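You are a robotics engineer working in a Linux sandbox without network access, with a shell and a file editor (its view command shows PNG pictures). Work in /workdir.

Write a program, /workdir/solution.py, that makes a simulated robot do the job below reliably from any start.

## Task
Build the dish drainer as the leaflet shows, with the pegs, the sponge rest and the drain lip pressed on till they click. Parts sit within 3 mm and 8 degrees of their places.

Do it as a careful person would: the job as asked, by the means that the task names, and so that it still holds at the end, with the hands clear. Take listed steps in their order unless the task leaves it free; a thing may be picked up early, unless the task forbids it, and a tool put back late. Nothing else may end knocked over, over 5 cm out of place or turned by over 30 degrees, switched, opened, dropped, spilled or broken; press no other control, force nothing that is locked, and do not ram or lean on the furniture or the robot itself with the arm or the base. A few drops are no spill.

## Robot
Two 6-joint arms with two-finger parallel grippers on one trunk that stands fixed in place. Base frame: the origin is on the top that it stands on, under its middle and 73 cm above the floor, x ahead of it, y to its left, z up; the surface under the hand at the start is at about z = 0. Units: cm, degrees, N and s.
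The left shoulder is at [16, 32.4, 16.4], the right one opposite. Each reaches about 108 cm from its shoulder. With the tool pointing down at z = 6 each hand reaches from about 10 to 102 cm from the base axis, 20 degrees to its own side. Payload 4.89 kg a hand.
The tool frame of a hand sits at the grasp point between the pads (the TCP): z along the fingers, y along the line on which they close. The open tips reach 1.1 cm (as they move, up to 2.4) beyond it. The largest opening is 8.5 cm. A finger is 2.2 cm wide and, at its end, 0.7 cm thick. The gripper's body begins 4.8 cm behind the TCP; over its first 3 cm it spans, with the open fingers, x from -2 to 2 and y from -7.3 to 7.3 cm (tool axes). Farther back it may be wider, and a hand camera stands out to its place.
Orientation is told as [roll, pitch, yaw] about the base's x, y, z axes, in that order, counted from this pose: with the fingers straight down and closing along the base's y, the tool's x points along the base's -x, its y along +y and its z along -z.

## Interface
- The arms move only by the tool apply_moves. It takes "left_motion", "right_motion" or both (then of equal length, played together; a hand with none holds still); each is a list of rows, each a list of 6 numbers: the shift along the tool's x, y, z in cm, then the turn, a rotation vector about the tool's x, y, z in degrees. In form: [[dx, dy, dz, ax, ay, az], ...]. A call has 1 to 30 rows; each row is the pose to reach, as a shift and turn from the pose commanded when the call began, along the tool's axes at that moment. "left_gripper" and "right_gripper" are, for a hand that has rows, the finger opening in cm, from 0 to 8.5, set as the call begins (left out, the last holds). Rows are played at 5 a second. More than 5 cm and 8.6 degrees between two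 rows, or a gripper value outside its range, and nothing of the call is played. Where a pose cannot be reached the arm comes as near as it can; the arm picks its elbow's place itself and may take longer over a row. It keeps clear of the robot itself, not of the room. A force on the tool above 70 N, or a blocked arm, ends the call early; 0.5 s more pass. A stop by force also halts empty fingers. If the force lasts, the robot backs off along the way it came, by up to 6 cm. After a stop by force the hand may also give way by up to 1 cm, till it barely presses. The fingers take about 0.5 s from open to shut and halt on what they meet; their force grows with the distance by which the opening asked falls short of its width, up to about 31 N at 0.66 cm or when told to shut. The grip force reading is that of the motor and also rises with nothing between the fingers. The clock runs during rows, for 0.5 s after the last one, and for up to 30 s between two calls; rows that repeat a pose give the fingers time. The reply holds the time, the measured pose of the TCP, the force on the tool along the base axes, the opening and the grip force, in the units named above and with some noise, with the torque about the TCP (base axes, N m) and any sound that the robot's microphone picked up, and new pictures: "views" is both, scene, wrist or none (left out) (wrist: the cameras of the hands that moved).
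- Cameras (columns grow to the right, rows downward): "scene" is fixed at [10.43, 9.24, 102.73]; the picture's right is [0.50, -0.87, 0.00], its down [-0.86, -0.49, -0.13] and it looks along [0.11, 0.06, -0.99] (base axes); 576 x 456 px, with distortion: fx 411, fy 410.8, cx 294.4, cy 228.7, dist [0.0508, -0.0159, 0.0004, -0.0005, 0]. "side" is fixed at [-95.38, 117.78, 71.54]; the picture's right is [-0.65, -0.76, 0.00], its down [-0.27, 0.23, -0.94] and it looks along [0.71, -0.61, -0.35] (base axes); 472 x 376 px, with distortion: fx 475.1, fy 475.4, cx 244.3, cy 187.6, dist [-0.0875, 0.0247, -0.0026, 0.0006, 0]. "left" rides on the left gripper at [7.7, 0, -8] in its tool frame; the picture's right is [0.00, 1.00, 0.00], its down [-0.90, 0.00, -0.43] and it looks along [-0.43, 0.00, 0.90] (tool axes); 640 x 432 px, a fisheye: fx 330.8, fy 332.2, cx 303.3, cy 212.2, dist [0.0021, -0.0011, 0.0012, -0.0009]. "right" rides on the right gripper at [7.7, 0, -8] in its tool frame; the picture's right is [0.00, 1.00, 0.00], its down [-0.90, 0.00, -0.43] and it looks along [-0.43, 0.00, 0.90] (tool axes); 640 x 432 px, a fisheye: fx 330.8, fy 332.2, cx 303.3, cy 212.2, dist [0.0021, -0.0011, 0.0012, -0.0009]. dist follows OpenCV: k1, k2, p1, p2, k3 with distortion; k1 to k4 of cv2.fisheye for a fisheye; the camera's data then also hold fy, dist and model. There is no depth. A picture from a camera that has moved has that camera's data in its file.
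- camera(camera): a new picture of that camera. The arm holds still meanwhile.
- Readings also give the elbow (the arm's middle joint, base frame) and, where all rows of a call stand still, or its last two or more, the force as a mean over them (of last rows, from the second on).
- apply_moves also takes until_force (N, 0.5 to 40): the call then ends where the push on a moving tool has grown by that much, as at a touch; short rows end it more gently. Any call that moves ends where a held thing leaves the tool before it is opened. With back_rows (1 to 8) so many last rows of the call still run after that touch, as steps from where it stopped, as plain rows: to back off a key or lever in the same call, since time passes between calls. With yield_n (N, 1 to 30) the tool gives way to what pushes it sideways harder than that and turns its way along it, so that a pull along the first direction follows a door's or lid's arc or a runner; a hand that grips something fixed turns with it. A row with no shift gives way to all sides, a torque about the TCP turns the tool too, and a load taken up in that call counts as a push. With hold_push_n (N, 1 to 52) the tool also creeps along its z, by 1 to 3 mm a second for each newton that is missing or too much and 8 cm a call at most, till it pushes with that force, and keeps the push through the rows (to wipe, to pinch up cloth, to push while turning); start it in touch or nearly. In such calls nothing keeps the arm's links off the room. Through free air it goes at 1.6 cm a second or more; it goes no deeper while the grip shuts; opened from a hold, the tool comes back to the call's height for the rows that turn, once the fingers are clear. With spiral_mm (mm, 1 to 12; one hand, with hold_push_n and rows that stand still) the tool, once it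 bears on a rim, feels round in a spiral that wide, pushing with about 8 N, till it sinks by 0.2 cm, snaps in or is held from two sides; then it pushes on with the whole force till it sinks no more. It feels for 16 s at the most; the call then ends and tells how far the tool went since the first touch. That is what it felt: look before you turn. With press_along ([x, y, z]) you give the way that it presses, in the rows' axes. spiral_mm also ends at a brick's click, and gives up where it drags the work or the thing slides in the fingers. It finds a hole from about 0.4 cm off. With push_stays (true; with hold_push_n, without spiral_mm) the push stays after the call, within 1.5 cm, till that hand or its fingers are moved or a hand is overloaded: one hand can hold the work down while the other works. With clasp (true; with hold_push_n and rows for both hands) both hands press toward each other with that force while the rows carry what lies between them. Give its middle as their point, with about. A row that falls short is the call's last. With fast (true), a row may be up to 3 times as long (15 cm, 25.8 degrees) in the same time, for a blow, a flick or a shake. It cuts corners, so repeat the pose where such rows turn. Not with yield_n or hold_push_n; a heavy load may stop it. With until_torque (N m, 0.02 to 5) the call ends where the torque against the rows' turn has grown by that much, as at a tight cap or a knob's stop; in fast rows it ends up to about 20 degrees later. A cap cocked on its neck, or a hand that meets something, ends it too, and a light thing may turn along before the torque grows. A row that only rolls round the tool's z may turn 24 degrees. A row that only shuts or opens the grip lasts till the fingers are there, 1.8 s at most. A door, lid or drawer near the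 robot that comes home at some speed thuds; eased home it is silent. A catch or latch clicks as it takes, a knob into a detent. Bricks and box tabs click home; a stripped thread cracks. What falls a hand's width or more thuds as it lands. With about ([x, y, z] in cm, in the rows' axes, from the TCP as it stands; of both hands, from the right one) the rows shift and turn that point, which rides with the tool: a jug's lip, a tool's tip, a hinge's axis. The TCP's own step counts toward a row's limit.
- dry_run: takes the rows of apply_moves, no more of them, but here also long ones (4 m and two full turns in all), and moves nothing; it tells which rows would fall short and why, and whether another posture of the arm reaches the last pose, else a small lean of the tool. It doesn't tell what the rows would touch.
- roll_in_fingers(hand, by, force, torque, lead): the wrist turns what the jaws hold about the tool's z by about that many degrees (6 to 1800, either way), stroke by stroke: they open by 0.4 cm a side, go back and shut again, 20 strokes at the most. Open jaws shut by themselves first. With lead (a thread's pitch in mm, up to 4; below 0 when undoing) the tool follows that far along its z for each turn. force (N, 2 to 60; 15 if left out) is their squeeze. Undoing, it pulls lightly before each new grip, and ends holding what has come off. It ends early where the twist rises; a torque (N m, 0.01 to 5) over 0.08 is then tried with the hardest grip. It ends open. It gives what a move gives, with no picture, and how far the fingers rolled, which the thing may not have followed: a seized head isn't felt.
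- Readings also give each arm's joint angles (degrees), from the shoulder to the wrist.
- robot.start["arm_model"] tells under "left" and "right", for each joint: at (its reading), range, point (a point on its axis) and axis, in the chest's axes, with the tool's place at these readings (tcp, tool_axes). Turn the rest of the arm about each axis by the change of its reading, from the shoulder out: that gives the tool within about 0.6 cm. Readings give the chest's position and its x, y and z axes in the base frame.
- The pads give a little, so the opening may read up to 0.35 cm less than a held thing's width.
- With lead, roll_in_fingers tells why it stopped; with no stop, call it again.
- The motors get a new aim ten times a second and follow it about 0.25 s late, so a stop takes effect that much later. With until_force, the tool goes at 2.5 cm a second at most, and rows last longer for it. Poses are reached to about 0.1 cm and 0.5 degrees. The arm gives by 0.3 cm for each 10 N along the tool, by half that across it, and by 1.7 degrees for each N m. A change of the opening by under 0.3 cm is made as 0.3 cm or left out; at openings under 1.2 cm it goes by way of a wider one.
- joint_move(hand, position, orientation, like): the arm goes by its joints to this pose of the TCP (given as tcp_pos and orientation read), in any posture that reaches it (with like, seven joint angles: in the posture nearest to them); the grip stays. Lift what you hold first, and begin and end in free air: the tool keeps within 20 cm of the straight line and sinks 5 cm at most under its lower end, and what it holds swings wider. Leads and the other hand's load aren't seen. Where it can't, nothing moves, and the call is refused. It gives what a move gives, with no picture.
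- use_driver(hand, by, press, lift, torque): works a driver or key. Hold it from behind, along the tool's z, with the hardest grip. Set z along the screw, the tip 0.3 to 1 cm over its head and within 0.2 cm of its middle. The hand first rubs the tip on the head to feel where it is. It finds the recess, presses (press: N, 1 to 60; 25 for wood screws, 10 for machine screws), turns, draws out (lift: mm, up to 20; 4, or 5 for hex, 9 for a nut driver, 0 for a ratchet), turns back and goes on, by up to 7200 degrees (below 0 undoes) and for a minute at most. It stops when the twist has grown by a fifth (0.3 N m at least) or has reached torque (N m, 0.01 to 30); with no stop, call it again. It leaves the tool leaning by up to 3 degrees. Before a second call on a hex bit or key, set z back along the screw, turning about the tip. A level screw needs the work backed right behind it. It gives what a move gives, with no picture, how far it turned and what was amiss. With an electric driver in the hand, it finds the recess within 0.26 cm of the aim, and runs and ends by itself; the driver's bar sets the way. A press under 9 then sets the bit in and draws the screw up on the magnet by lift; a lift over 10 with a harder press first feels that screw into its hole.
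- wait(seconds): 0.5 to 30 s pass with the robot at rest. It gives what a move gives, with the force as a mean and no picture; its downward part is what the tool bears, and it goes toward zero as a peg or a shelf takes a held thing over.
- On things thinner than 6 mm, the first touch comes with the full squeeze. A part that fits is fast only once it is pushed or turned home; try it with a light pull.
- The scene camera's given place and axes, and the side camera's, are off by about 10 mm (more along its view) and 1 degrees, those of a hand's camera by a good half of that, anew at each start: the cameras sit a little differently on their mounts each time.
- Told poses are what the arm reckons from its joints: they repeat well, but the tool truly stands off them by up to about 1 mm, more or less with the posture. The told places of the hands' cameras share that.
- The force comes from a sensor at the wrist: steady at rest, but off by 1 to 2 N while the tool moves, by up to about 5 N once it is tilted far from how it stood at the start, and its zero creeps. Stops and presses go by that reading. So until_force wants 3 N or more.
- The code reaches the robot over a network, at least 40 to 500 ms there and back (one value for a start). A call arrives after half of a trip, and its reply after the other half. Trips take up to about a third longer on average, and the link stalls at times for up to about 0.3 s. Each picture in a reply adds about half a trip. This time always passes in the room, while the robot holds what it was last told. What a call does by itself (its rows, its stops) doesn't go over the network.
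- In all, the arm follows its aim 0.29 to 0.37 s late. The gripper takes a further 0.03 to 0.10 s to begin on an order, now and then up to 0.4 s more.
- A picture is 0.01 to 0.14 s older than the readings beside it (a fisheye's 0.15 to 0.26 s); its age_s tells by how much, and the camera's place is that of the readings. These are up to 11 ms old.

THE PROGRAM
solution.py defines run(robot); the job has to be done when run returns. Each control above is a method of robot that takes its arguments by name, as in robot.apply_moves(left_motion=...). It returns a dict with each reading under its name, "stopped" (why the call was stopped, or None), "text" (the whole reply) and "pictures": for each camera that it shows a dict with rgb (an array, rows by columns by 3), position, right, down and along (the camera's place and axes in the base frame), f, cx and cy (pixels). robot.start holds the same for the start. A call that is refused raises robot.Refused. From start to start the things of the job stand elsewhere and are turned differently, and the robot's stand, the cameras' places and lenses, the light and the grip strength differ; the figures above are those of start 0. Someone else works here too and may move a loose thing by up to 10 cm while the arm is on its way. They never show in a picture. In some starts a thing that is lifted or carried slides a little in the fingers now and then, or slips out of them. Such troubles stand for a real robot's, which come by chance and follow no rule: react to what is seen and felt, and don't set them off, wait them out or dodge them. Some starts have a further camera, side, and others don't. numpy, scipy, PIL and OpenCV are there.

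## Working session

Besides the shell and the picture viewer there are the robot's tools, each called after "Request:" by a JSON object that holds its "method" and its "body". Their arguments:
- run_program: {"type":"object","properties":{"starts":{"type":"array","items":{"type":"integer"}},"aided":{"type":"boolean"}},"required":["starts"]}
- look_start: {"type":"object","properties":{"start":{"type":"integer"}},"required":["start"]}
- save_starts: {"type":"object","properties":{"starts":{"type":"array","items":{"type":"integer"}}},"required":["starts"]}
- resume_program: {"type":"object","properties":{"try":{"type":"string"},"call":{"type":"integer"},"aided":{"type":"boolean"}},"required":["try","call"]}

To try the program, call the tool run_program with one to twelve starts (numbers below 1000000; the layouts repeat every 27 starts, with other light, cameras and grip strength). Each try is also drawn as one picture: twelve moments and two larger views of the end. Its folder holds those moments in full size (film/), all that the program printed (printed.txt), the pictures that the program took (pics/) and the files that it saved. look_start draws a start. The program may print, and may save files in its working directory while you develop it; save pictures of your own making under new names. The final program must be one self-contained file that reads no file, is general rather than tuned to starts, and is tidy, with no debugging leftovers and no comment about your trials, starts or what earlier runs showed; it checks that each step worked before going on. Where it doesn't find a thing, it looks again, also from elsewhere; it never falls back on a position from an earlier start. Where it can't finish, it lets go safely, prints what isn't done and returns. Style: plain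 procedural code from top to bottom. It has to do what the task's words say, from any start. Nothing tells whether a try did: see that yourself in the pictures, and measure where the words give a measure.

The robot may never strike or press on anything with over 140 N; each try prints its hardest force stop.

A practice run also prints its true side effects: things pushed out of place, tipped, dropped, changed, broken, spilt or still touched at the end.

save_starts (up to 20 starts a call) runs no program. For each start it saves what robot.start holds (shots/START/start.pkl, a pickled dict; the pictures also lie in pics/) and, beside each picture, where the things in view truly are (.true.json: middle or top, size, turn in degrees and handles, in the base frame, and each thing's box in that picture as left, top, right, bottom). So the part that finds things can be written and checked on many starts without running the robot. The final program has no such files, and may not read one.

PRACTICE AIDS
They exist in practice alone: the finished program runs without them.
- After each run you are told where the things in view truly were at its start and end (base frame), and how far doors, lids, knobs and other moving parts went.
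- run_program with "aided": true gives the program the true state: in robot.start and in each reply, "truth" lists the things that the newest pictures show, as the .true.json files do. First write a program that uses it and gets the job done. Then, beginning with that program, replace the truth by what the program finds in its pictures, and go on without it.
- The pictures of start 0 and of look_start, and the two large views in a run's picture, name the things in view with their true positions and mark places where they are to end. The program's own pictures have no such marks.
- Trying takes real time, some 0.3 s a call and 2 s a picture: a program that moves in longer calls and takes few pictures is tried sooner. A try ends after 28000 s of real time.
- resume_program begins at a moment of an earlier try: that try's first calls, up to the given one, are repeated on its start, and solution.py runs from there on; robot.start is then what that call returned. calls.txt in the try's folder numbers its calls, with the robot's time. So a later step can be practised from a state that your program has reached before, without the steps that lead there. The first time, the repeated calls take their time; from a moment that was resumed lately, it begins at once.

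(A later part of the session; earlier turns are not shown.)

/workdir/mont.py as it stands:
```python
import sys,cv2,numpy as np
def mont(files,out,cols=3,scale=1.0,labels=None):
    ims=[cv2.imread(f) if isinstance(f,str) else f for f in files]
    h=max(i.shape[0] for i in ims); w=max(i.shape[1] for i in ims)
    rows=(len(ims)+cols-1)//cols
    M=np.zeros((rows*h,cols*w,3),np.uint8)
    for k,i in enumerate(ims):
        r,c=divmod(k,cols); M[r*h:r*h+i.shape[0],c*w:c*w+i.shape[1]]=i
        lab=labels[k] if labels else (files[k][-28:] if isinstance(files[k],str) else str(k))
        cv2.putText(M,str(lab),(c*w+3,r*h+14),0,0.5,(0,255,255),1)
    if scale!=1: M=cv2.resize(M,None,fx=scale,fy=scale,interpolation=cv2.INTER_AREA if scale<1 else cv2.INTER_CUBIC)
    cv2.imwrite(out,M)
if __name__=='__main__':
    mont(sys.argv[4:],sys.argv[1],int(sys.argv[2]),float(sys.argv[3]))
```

View /workdir/v/a.png

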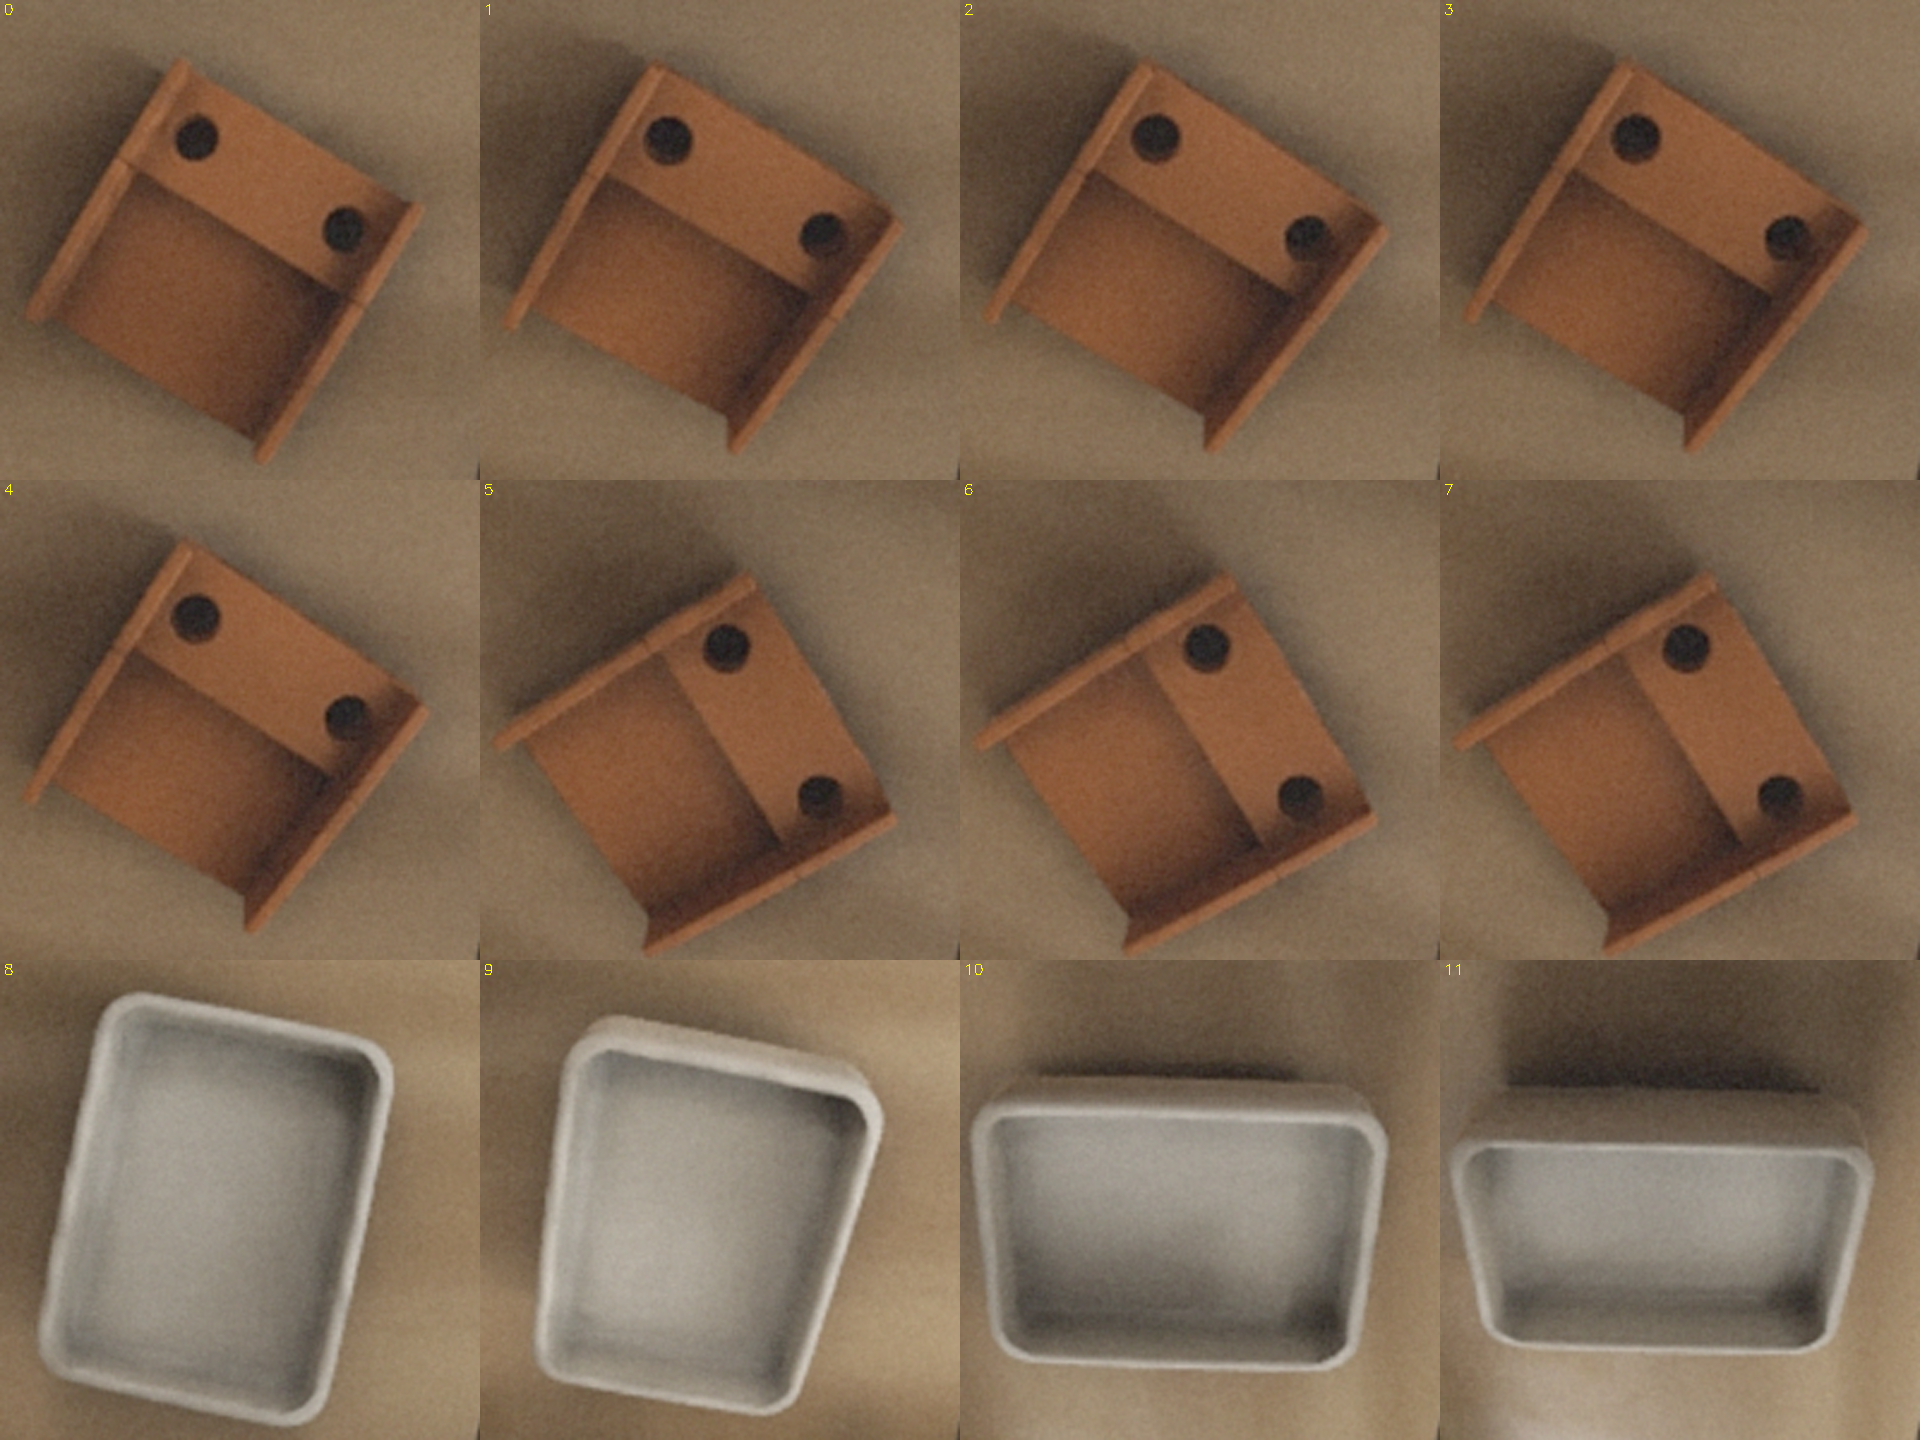

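View /workdir/v/b.png

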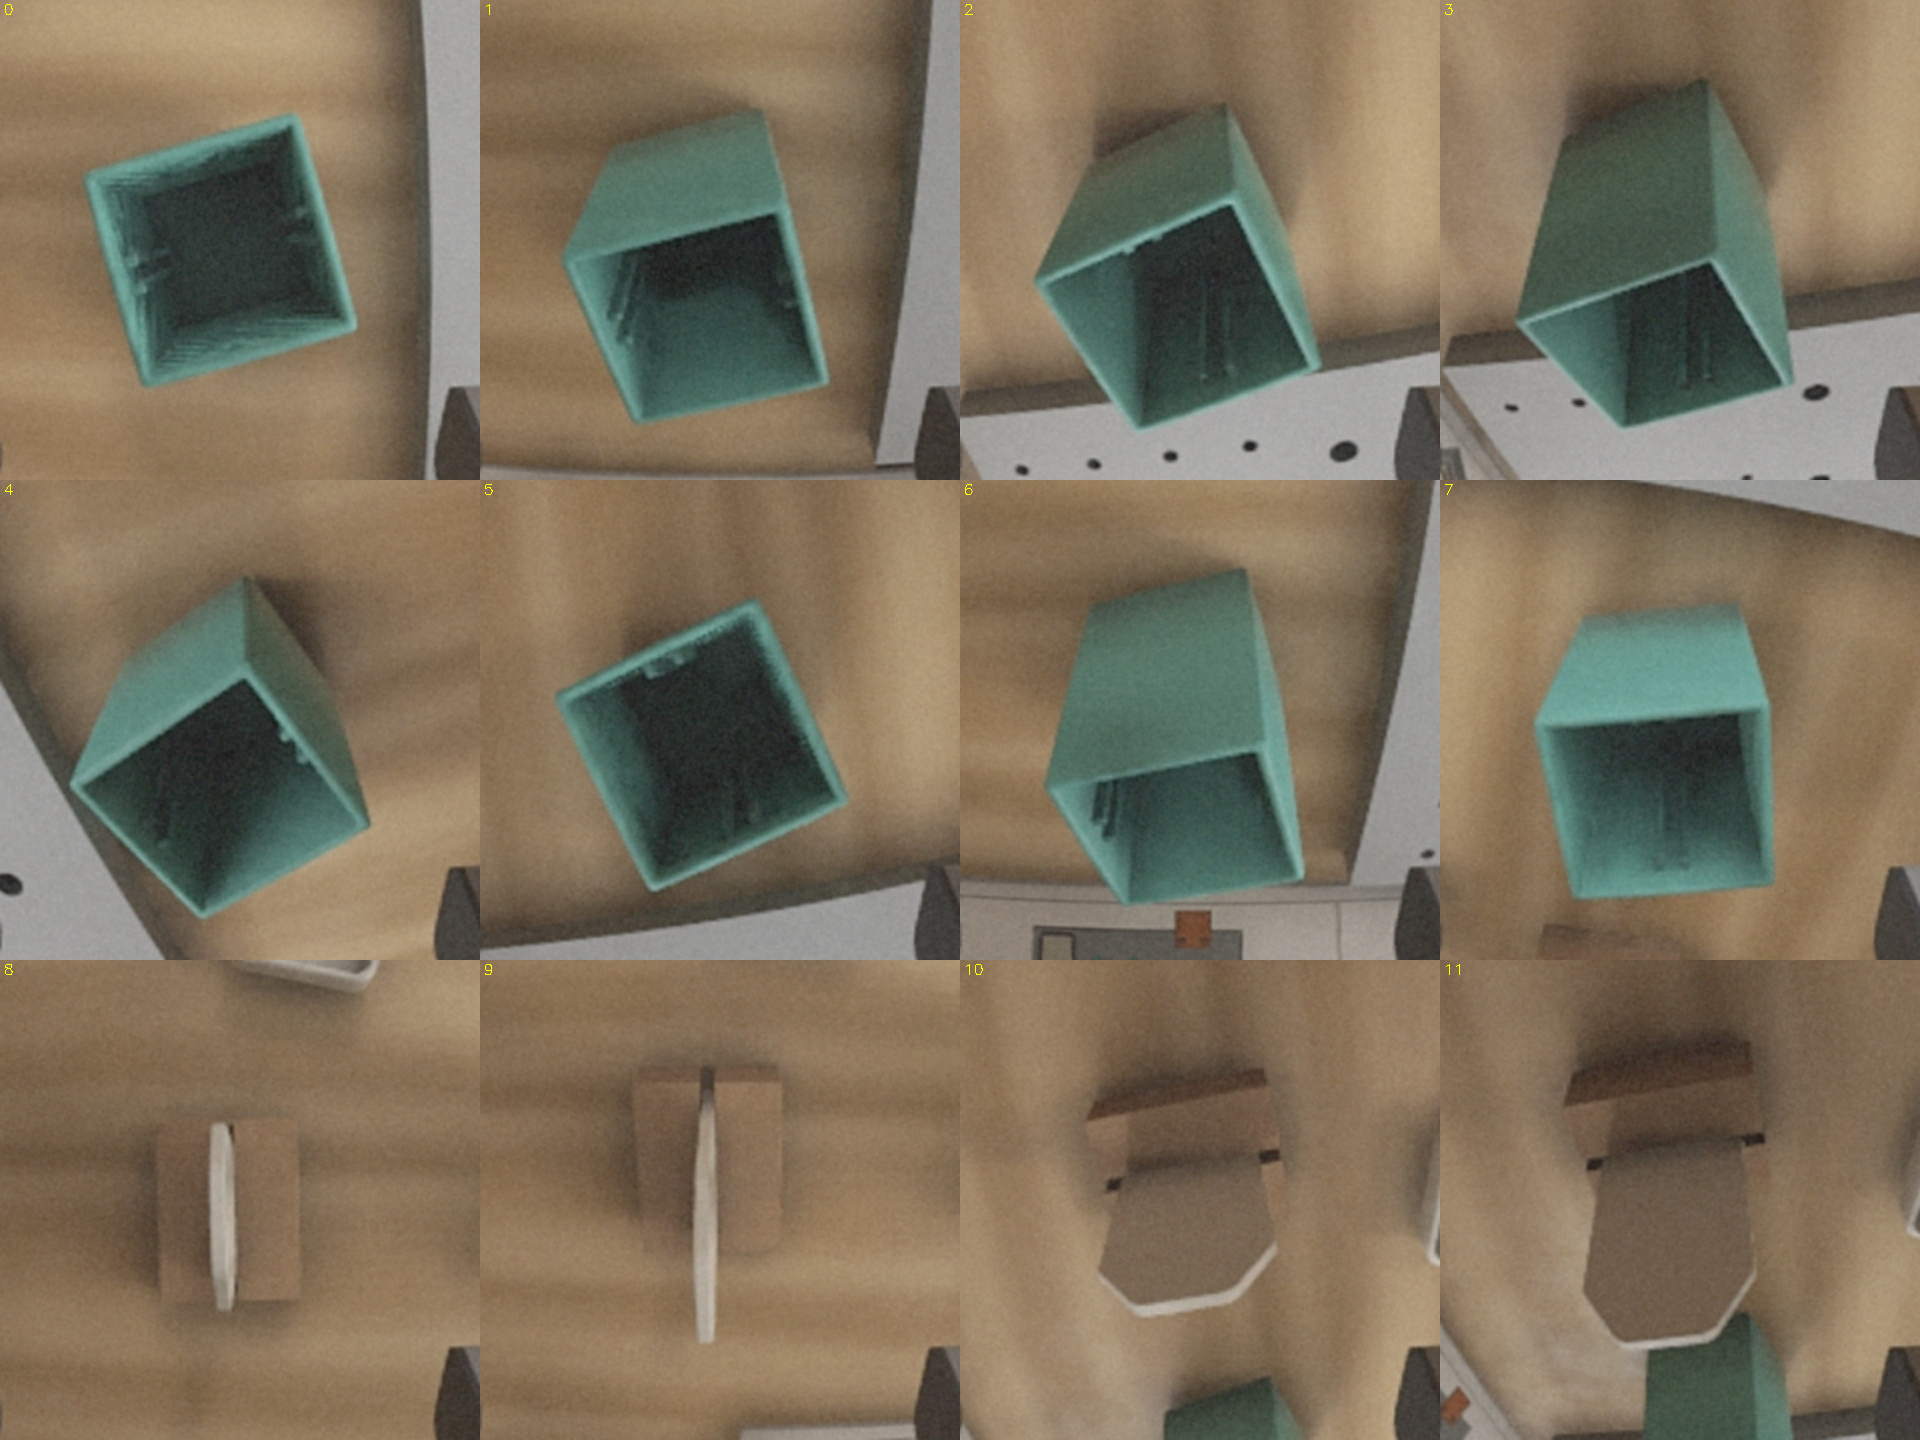

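View /workdir/v/c.png

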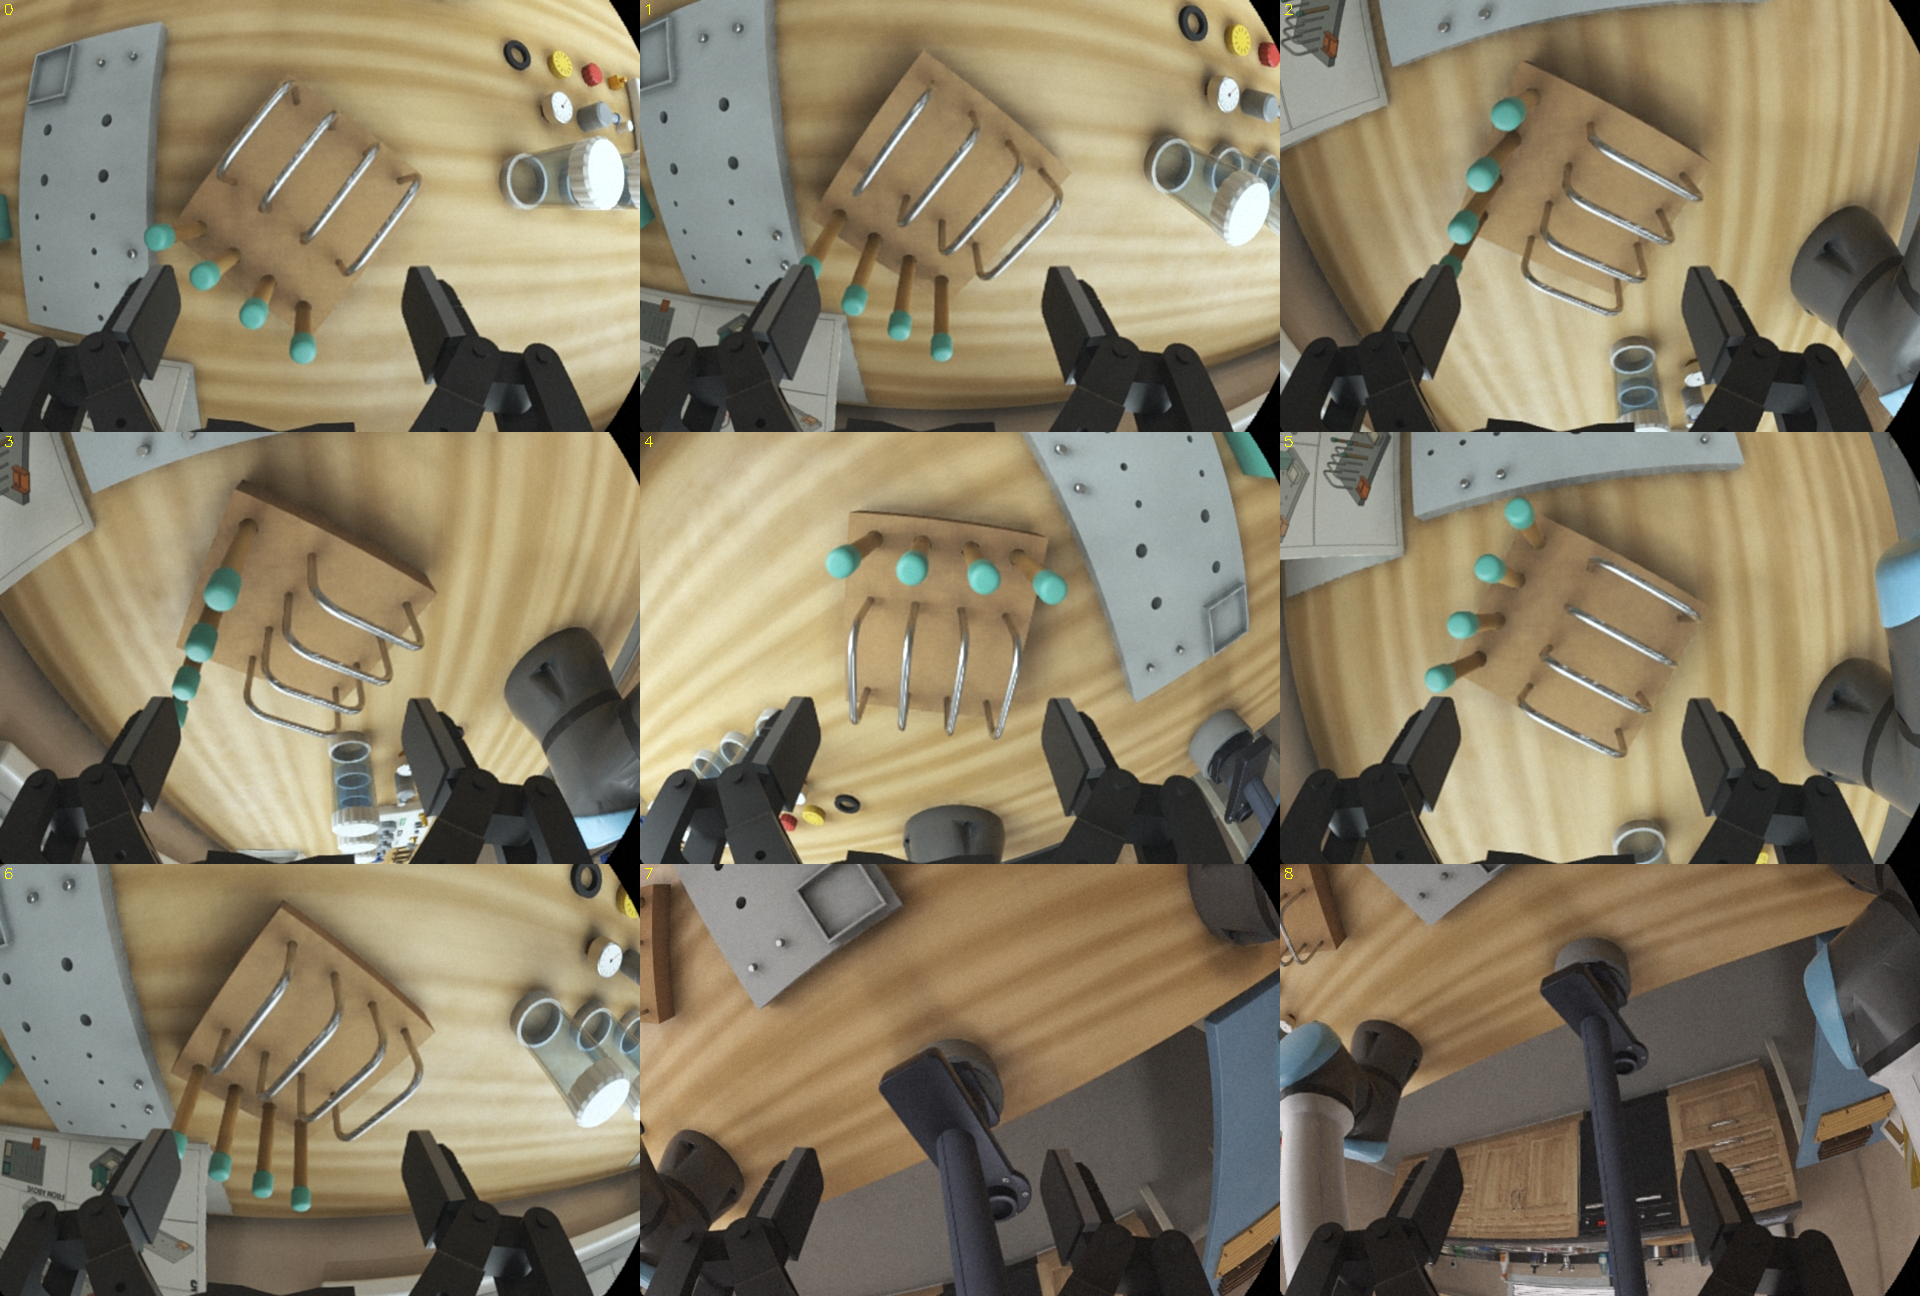

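```bash
cd /workdir; python3 - <<'E'
import pickle,cv2,numpy as np
L=pickle.load(open('runs/004_start8/log.pkl','rb'))
for i,l in enumerate(L):
    h=l['cam'];r=l['last']
    print(i,l['tag'],h,r[h+'_tcp_pos'],r[h+'_orientation'],r[h+'_joint angles'],r['time_s'],l['pic']['age_s'])
print(L[16]['last']['text']); print(L[16]['last'].keys())
E
sed -n 40,75p runs/004_start8/calls.txt | tr '\n' ';'
```

```text
0 base right [37.34, 3.93, 18.02] [0.2, 25.2, -0.2] [35.2, 19.4, 0.0, 89.9, 88.5, 75.6, 32.8] 10.9 0.168
1 base right [30.52, 3.79, 17.03] [0.1, 0.1, 0.3] [46.8, 6.8, 0.0, 109.6, 116.4, 89.8, 46.5] 13.9 0.18
2 base right [35.63, 6.84, 17.99] [-0.4, 25.1, 59.9] [47.6, 26.8, 0.0, 78.5, 80.7, 95.6, -11.2] 17.9 0.17
3 base right [32.26, 0.89, 16.9] [0.3, -0.1, 60.0] [43.0, 4.6, 0.0, 112.1, 116.8, 89.7, -17.0] 21.0 0.182
4 base right [32.33, 6.78, 18.0] [0.0, 25.0, 120.0] [57.2, 18.9, 0.0, 93.0, 99.8, 112.1, -60.4] 25.0 0.163
5 base right [35.71, 0.92, 16.95] [-0.2, 0.3, 120.0] [40.5, 7.1, 0.0, 109.3, 116.5, 90.3, -79.4] 28.1 0.175
6 base right [35.72, 6.66, 17.98] [0.3, 25.0, 60.2] [47.2, 26.6, 0.0, 78.7, 80.8, 95.1, -11.7] 32.1 0.155
7 base right [32.25, 0.9, 17.03] [-0.2, 0.1, 60.1] [43.2, 4.7, 0.0, 111.9, 116.5, 90.2, -16.9] 35.1 0.167
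8 base right [35.67, 0.98, 17.96] [-0.1, 25.3, -59.8] [28.3, 3.4, 0.0, 115.3, 117.7, 64.7, 87.9] 40.6 0.183
9 base right [32.27, 6.98, 16.96] [0.2, 0.0, -60.2] [47.9, 11.5, 0.0, 104.0, 115.7, 90.1, 108.1] 43.6 0.162
10 base right [32.33, 1.02, 18.01] [0.0, 24.6, -120.1] [38.8, -4.2, 0.0, 129.5, 148.5, 81.3, 160.6] 47.8 0.176
11 base right [35.73, 6.92, 16.96] [0.2, 0.2, -120.0] [45.2, 13.6, 0.0, 101.4, 115.3, 90.1, 165.2] 50.9 0.178
12 base right [35.68, 1.0, 18.02] [-0.2, 25.2, -60.2] [28.4, 3.4, 0.0, 115.2, 117.6, 64.8, 88.3] 55.0 0.159
13 base right [32.25, 6.93, 16.95] [0.3, -0.3, -60.0] [48.0, 11.5, 0.0, 104.0, 115.7, 90.3, 108.0] 58.1 0.171
14 drain lip right [25.26, -42.35, 5.34] [-0.3, 25.0, -0.3] [-27.6, -16.8, 0.0, 148.4, 109.2, 101.4, -25.1] 65.7 0.161
15 drain lip right [23.74, -42.22, 6.0] [0.0, 7.7, 0.2] [-40.3, -44.3, 0.0, 158.1, 108.0, 95.0, -40.2] 68.7 0.173
16 drain lip right [23.73, -42.22, 6.0] [-0.1, 7.2, 2.2] [-40.4, -45.2, 0.0, 158.4, 108.0, 94.9, -42.4] 71.2 0.161
17 drain lip right [23.73, -42.22, 6.0] [-0.1, 7.2, 2.2] [-40.4, -45.2, 0.0, 158.4, 108.0, 94.9, -42.4] 73.6 0.162
18 drain lip right [23.73, -42.22, 6.0] [-0.1, 7.2, 2.2] [-40.4, -45.2, 0.0, 158.4, 108.0, 94.9, -42.4] 76.0 0.173
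19 drain lip right [23.29, -41.34, 5.88] [-2.0, 11.1, 25.7] [-29.4, -41.6, 0.0, 158.5, 112.2, 100.3, -54.9] 79.1 0.175
20 drain lip right [23.29, -41.34, 5.88] [-2.0, 11.1, 25.7] [-29.4, -41.6, 0.0, 158.5, 112.2, 100.3, -54.9] 81.5 0.153
21 drain lip right [23.29, -41.34, 5.88] [-2.0, 11.1, 25.7] [-29.4, -41.6, 0.0, 158.5, 112.2, 100.3, -54.9] 84.0 0.164
22 drain lip right [22.97, -42.67, 5.74] [1.1, 13.6, -10.2] [-41.8, -38.0, 0.0, 156.2, 106.0, 96.1, -30.8] 87.4 0.176
23 sponge rest right [29.29, -24.01, 6.36] [0.1, 24.8, 0.0] [7.5, -3.5, 0.0, 135.7, 107.6, 86.8, 6.8] 94.1 0.178
24 sponge rest right [26.73, -24.01, 7.39] [0.0, 0.2, 0.0] [11.7, -24.0, 0.0, 151.0, 126.8, 89.9, 11.7] 97.1 0.167
25 sponge rest right [25.85, -22.99, 7.36] [-0.1, 0.1, 80.1] [14.7, -23.9, 0.0, 151.1, 127.3, 90.1, -65.3] 101.6 0.181
26 sponge rest right [25.66, -24.53, 7.47] [-0.1, -15.0, 80.1] [-6.8, -41.0, 0.0, 158.0, 117.9, 75.0, -86.7] 104.2 0.159
27 sponge rest right [24.75, -23.65, 7.39] [0.1, 0.0, 160.1] [13.7, -27.2, 0.0, 152.4, 125.1, 90.1, -146.3] 108.7 0.174
28 sponge rest right [26.21, -21.09, 6.71] [-0.1, 19.9, 79.8] [31.6, -6.3, 0.0, 139.5, 119.7, 104.8, -46.5] 113.1 0.155
29 sponge rest right [25.2, -23.72, 7.38] [-1.8, -12.5, 6.4] [17.5, -31.4, 0.0, 158.7, 139.2, 94.2, 10.9] 117.5 0.17
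30 sponge rest right [25.94, -25.04, 7.31] [0.0, 0.2, -79.8] [9.4, -27.4, 0.0, 152.6, 125.2, 89.8, 89.2] 122.0 0.161
31 sponge rest right [26.18, -26.96, 6.75] [-0.1, 19.9, -80.1] [-18.4, -37.5, 0.0, 156.3, 109.1, 72.6, 60.2] 124.8 0.172
32 cutlery holder right [41.92, -12.21, 13.8] [0.1, 24.9, -0.4] [18.6, 12.5, 0.0, 104.9, 93.9, 82.1, 17.4] 131.7 0.175
33 cutlery holder right [37.46, -12.25, 14.38] [0.2, -0.1, 0.1] [25.3, -3.3, 0.0, 124.4, 121.3, 89.9, 25.2] 134.8 0.153
34 cutlery holder right [38.22, -13.13, 14.35] [-0.1, 0.3, 80.2] [24.0, -3.2, 0.0, 124.3, 121.0, 90.3, -56.2] 139.0 0.158
35 cutlery holder right [37.78, -15.58, 13.76] [0.0, -15.0, 80.2] [12.0, -11.1, 0.0, 135.1, 129.8, 76.1, -67.4] 141.6 0.169
36 cutlery holder right [39.3, -12.56, 14.31] [0.0, -0.3, 159.7] [23.8, -1.5, 0.0, 122.7, 121.1, 89.8, -135.8] 146.1 0.183
37 cutlery holder right [38.87, -9.67, 14.08] [-0.2, 19.8, 80.1] [35.1, 9.8, 0.0, 109.1, 104.8, 104.0, -43.3] 150.5 0.165
38 cutlery holder right [34.91, -12.2, 13.81] [-0.2, -14.8, -0.1] [31.8, -8.3, 0.0, 135.0, 139.3, 97.9, 31.1] 154.9 0.179
39 cutlery holder right [38.2, -11.23, 14.29] [0.2, 0.1, -79.9] [26.1, -1.5, 0.0, 122.9, 121.7, 89.9, 106.0] 159.4 0.16
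40 cutlery holder right [38.91, -14.76, 14.12] [-0.2, 19.7, -79.9] [9.4, -7.7, 0.0, 131.0, 122.8, 70.4, 89.1] 162.2 0.172
41 cutlery divider right [41.31, -27.35, 14.9] [-0.3, 25.1, -0.4] [1.6, 2.7, 0.0, 114.3, 91.9, 89.4, 1.8] 169.5 0.165
42 cutlery divider right [37.06, -27.45, 15.42] [0.0, 0.2, 0.2] [2.1, -18.8, 0.0, 134.5, 115.5, 89.9, 1.9] 172.6 0.177
43 cutlery divider right [37.9, -28.29, 15.44] [0.1, -0.2, 79.9] [0.3, -18.2, 0.0, 134.1, 115.8, 89.7, -79.6] 176.8 0.158
44 cutlery divider right [37.42, -30.88, 14.92] [-0.4, -15.2, 80.1] [-16.8, -25.4, 0.0, 139.9, 113.1, 74.8, -97.1] 179.4 0.169
45 cutlery divider right [38.8, -27.72, 15.41] [0.0, 0.0, 160.1] [1.5, -16.2, 0.0, 132.9, 116.7, 90.0, -158.5] 183.9 0.16
46 cutlery divider right [38.49, -24.8, 15.14] [0.2, 20.0, 80.3] [18.3, -5.2, 0.0, 124.4, 109.3, 107.5, -60.4] 188.3 0.165
47 cutlery divider right [34.46, -27.44, 14.84] [-0.3, -15.1, -0.1] [3.3, -31.0, 0.0, 147.1, 131.2, 91.2, 3.3] 192.8 0.179
48 cutlery divider right [37.87, -26.51, 15.51] [-0.1, 0.1, -80.0] [3.6, -16.9, 0.0, 133.2, 116.2, 89.9, 83.6] 197.2 0.161
49 cutlery divider right [38.43, -29.93, 15.11] [0.0, 20.0, -79.9] [-16.5, -18.9, 0.0, 134.8, 106.7, 72.2, 61.9] 200.0 0.172
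50 mast right [7.53, -2.82, 23.98] [0.0, 0.2, 150.2] [67.9, -15.3, 0.0, 118.9, 103.6, 90.2, -82.3] 210.3 0.18
51 mast right [15.17, -6.97, 33.97] [0.0, -29.9, 150.1] [33.4, -22.8, 0.0, 110.1, 72.8, 63.5, -120.1] 213.3 0.182
52 pack left [40.09, 26.74, 19.08] [-0.4, 24.7, -0.2] [2.2, -1.5, 0.0, 111.8, 85.7, 88.8, 1.9] 225.9 0.216
53 pack left [34.11, 26.78, 19.27] [0.1, 0.4, 0.0] [3.7, -25.6, 0.0, 132.2, 106.1, 90.1, 3.7] 229.0 0.228
54 pack left [36.24, 24.21, 19.31] [-0.1, 0.0, 80.0] [8.0, -20.2, 0.0, 129.3, 109.1, 90.0, 87.9] 233.5 0.199
55 pack left [35.62, 20.84, 18.08] [-0.4, -14.8, 80.1] [23.9, -12.0, 0.0, 125.9, 110.7, 104.4, 104.4] 236.2 0.2
56 pack left [38.97, 25.44, 19.29] [0.0, -0.1, 149.8] [5.4, -16.9, 0.0, 127.1, 110.2, 90.1, 155.3] 240.2 0.214
57 pack left [37.07, 28.91, 19.38] [-0.1, 20.0, 80.3] [-15.5, -24.2, 0.0, 131.3, 98.4, 72.0, 63.5] 244.4 0.228
58 pack left [30.66, 26.83, 18.12] [0.0, -14.8, 0.1] [5.4, -41.0, 0.0, 145.1, 118.8, 91.5, 5.3] 248.9 0.209
59 pack left [36.2, 29.38, 19.24] [-0.2, 0.2, -80.2] [-1.3, -24.1, 0.0, 131.5, 107.1, 90.2, -81.6] 253.3 0.224
60 pack left [37.11, 24.65, 19.35] [0.3, 19.9, -80.0] [19.2, -9.9, 0.0, 121.5, 101.9, 107.5, -59.4] 256.1 0.202
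61 pack left [38.69, 28.54, 19.23] [0.1, 0.0, -140.0] [0.0, -19.7, 0.0, 129.0, 109.4, 89.9, -140.0] 260.0 0.216
62 base left [37.3, 3.94, 18.04] [-0.4, 25.0, -0.4] [28.6, 12.1, 0.0, 99.2, 89.1, 78.1, 26.0] 268.7 0.211
63 base left [30.49, 3.87, 16.97] [0.4, 0.0, 0.2] [40.2, -2.1, 0.0, 118.9, 116.5, 90.3, 40.4] 271.7 0.223
64 base left [35.71, 6.73, 17.97] [0.0, 25.2, 59.8] [19.2, -4.3, 0.0, 121.6, 112.2, 65.3, 77.9] 275.7 0.227
65 base left [32.23, 0.85, 16.93] [-0.1, 0.0, 60.2] [41.6, 2.6, 0.0, 114.3, 117.0, 90.1, 101.8] 278.8 0.206
66 base left [35.65, 1.01, 17.95] [0.1, 25.3, -59.8] [42.4, 18.1, 0.0, 91.0, 84.9, 97.4, -15.8] 284.2 0.222
67 base left [32.22, 6.95, 16.94] [0.1, -0.2, -60.2] [35.4, -4.6, 0.0, 121.3, 117.0, 90.0, -24.8] 287.3 0.198
68 base left [32.4, 1.04, 18.02] [-0.2, 24.7, -120.1] [52.4, 9.6, 0.0, 105.3, 104.8, 112.7, -65.6] 291.5 0.212
69 base left [35.73, 6.9, 17.02] [0.4, 0.3, -120.0] [33.0, -1.4, 0.0, 118.3, 117.2, 90.3, -87.0] 294.6 0.224
time_s: 71.2
left_tcp_pos: [35.03, 62.04, 38.0]
left_orientation: [0.0, 0.0, 0.0]
left_wrist_force: [0.7, -0.4, 0.3]
left_mean force: [0.51, -0.43, 0.2]
left_moment: [0.05, 0.1, -0.01]
left_finger_gap: 8.52
left_grasp_force: 0.1
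left_joint angles: [-56.9, -22.2, 0.0, 102.7, 80.5, 90.0, -56.9]
left_elbow: [-2.2, 28.19, 55.8]
right_tcp_pos: [23.73, -42.22, 6.0]
right_orientation: [-0.1, 7.2, 2.2]
right_wrist_force: [0.0, 0.1, -0.4]
right_mean force: [0.03, 0.37, -0.4]
right_moment: [0.0, 0.02, 0.01]
right_finger_gap: 8.52
right_grasp_force: 0.1
right_joint angles: [-40.4, -45.2, 0.0, 158.4, 108.0, 94.9, -42.4]
right_elbow: [-16.51, -21.88, 46.4]
right joints allow a turn about the tool's z of: [0.0, 0.0]
chest position: [-0.01, 0.01, 16.4]
chest axes: [[1.0, 0.0, 0.0], [0.0, 1.0, 0.0], [0.0, 0.0, 1.0]]
dict_keys(['stopped', 'text', 'time_s', 'left_tcp_pos', 'left_orientation', 'left_wrist_force', 'left_mean force', 'left_moment', 'left_finger_gap', 'left_grasp_force', 'left_joint angles', 'left_elbow', 'right_tcp_pos', 'right_orientation', 'right_wrist_force', 'right_mean force', 'right_moment', 'right_finger_gap', 'right_grasp_force', 'right_joint angles', 'right_elbow', "right joints allow a turn about the tool's z of", 'chest position', 'chest axes', 'truth'])
40 51.0 s camera;41 53.7 s apply_moves;42 55.0 s apply_moves;43 55.2 s camera;44 56.8 s apply_moves;45 58.1 s apply_moves;46 58.2 s camera;47 59.4 s apply_moves;48 59.5 s dry_run;49 62.6 s apply_moves;50 64.4 s apply_moves;51 65.7 s apply_moves;52 65.8 s camera;53 67.4 s apply_moves;54 68.7 s apply_moves;55 68.8 s camera;56 69.8 s apply_moves;57 71.2 s apply_moves;58 71.3 s camera;59 72.3 s apply_moves;60 73.6 s apply_moves;61 73.7 s camera;62 74.7 s apply_moves;63 76.0 s apply_moves;64 76.2 s camera;65 77.8 s apply_moves;66 79.1 s apply_moves;67 79.2 s camera;68 80.2 s apply_moves;69 81.5 s apply_moves;70 81.6 s camera;71 82.6 s apply_moves;72 84.0 s apply_moves;73 84.1 s camera;74 86.1 s apply_moves;75 87.4 s apply_moves;
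```

View /workdir/runs/004_start8/film.png

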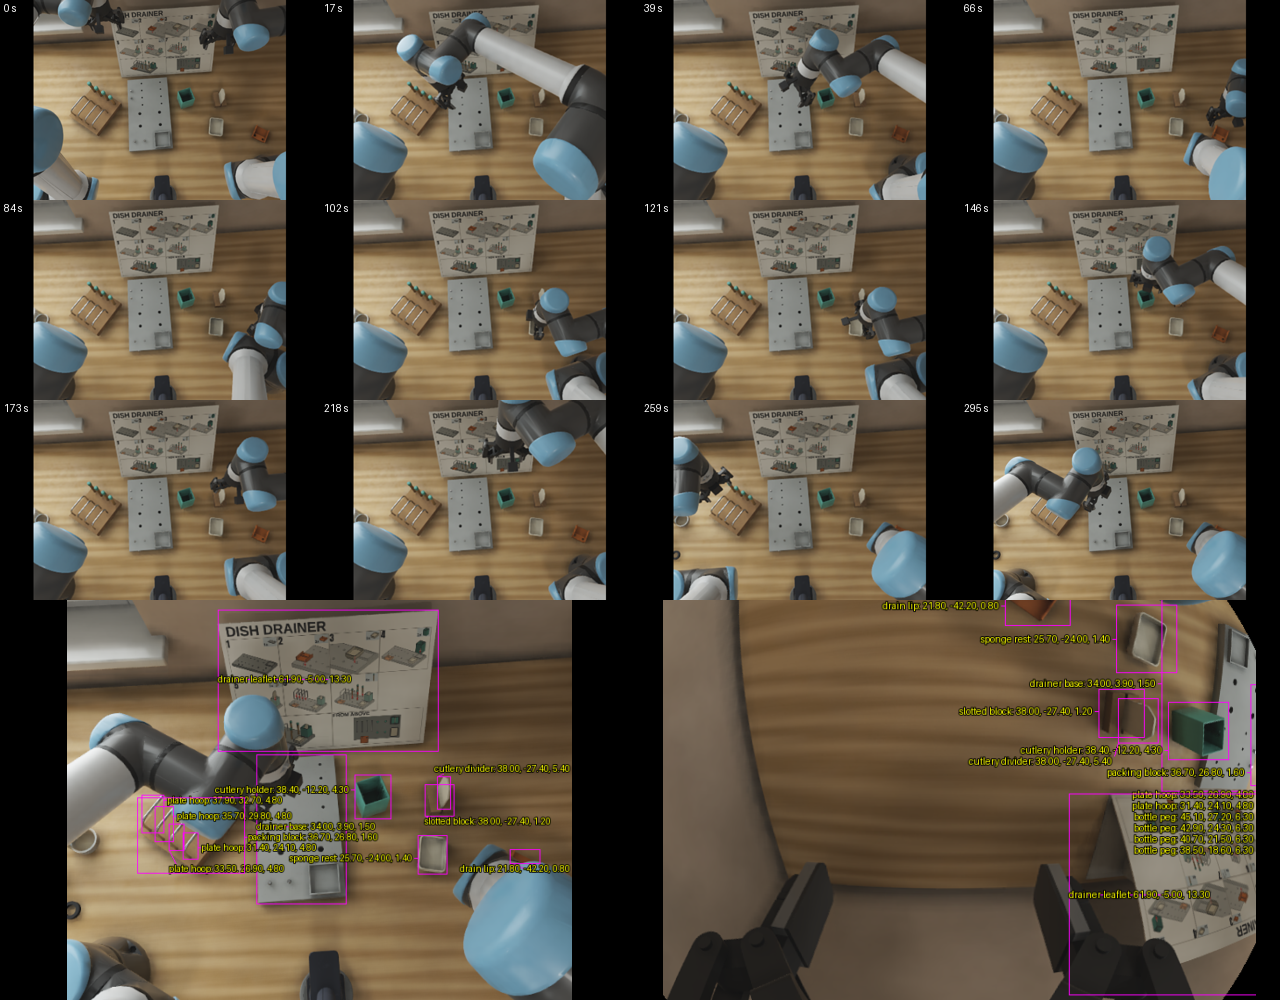

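```bash
cd /workdir; cat > vis0.py <<'E'
import pickle,cv2,numpy as np
from scipy.spatial.transform import Rotation as Rot
from scipy.optimize import least_squares
def campose(pic,cal=None):
    R=np.array([pic['right'],pic['down'],pic['along']]).T
    u,_,vt=np.linalg.svd(R); R=u@vt
    p=np.array(pic['position'],float)
    if cal is not None:
        p=p+R@cal[:3]; R=R@Rot.from_rotvec(cal[3:6]).as_matrix()
    return p,R
def proj(pic,P,cal=None):
    p,R=campose(pic,cal)
    q=(np.asarray(P,float)-p)@R
    r=np.hypot(q[...,0],q[...,1])+1e-12; th=np.arctan2(r,q[...,2]); k=np.array(pic['dist'][:4],float)
    e=np.zeros(6) if cal is None or len(cal)<12 else cal[6:12]
    k=k+[e[4],e[5],0,0]
    td=th*(1+k[0]*th**2+k[1]*th**4+k[2]*th**6+k[3]*th**8)
    return np.stack([(pic['f']+e[0])*td*q[...,0]/r+pic['cx']+e[2],(pic['fy']+e[0]+e[1])*td*q[...,1]/r+pic['cy']+e[3]],-1)
def ortho(pic,c,yaw,z,W,H,s,cal=None):
    u,v=np.meshgrid((np.arange(int(W*s))+.5)/s-W/2,H/2-(np.arange(int(H*s))+.5)/s)
    a=np.radians(yaw)
    P=np.stack([c[0]+u*np.cos(a)-v*np.sin(a),c[1]+u*np.sin(a)+v*np.cos(a),u*0+z],-1)
    m=proj(pic,P,cal).astype(np.float32)
    return cv2.remap(pic['rgb'],m[...,0],m[...,1],cv2.INTER_CUBIC)
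E
python3 - <<'E'
from vis0 import *
from mont import mont
L=pickle.load(open('runs/004_start8/log.pkl','rb'))
mont([ortho(L[i]['pic'],[34,3.9],180,2,36,22,25)[:,:,::-1] for i in (0,3,5,11)],'v/a.png',2)
E
```

```text
(no output)
```

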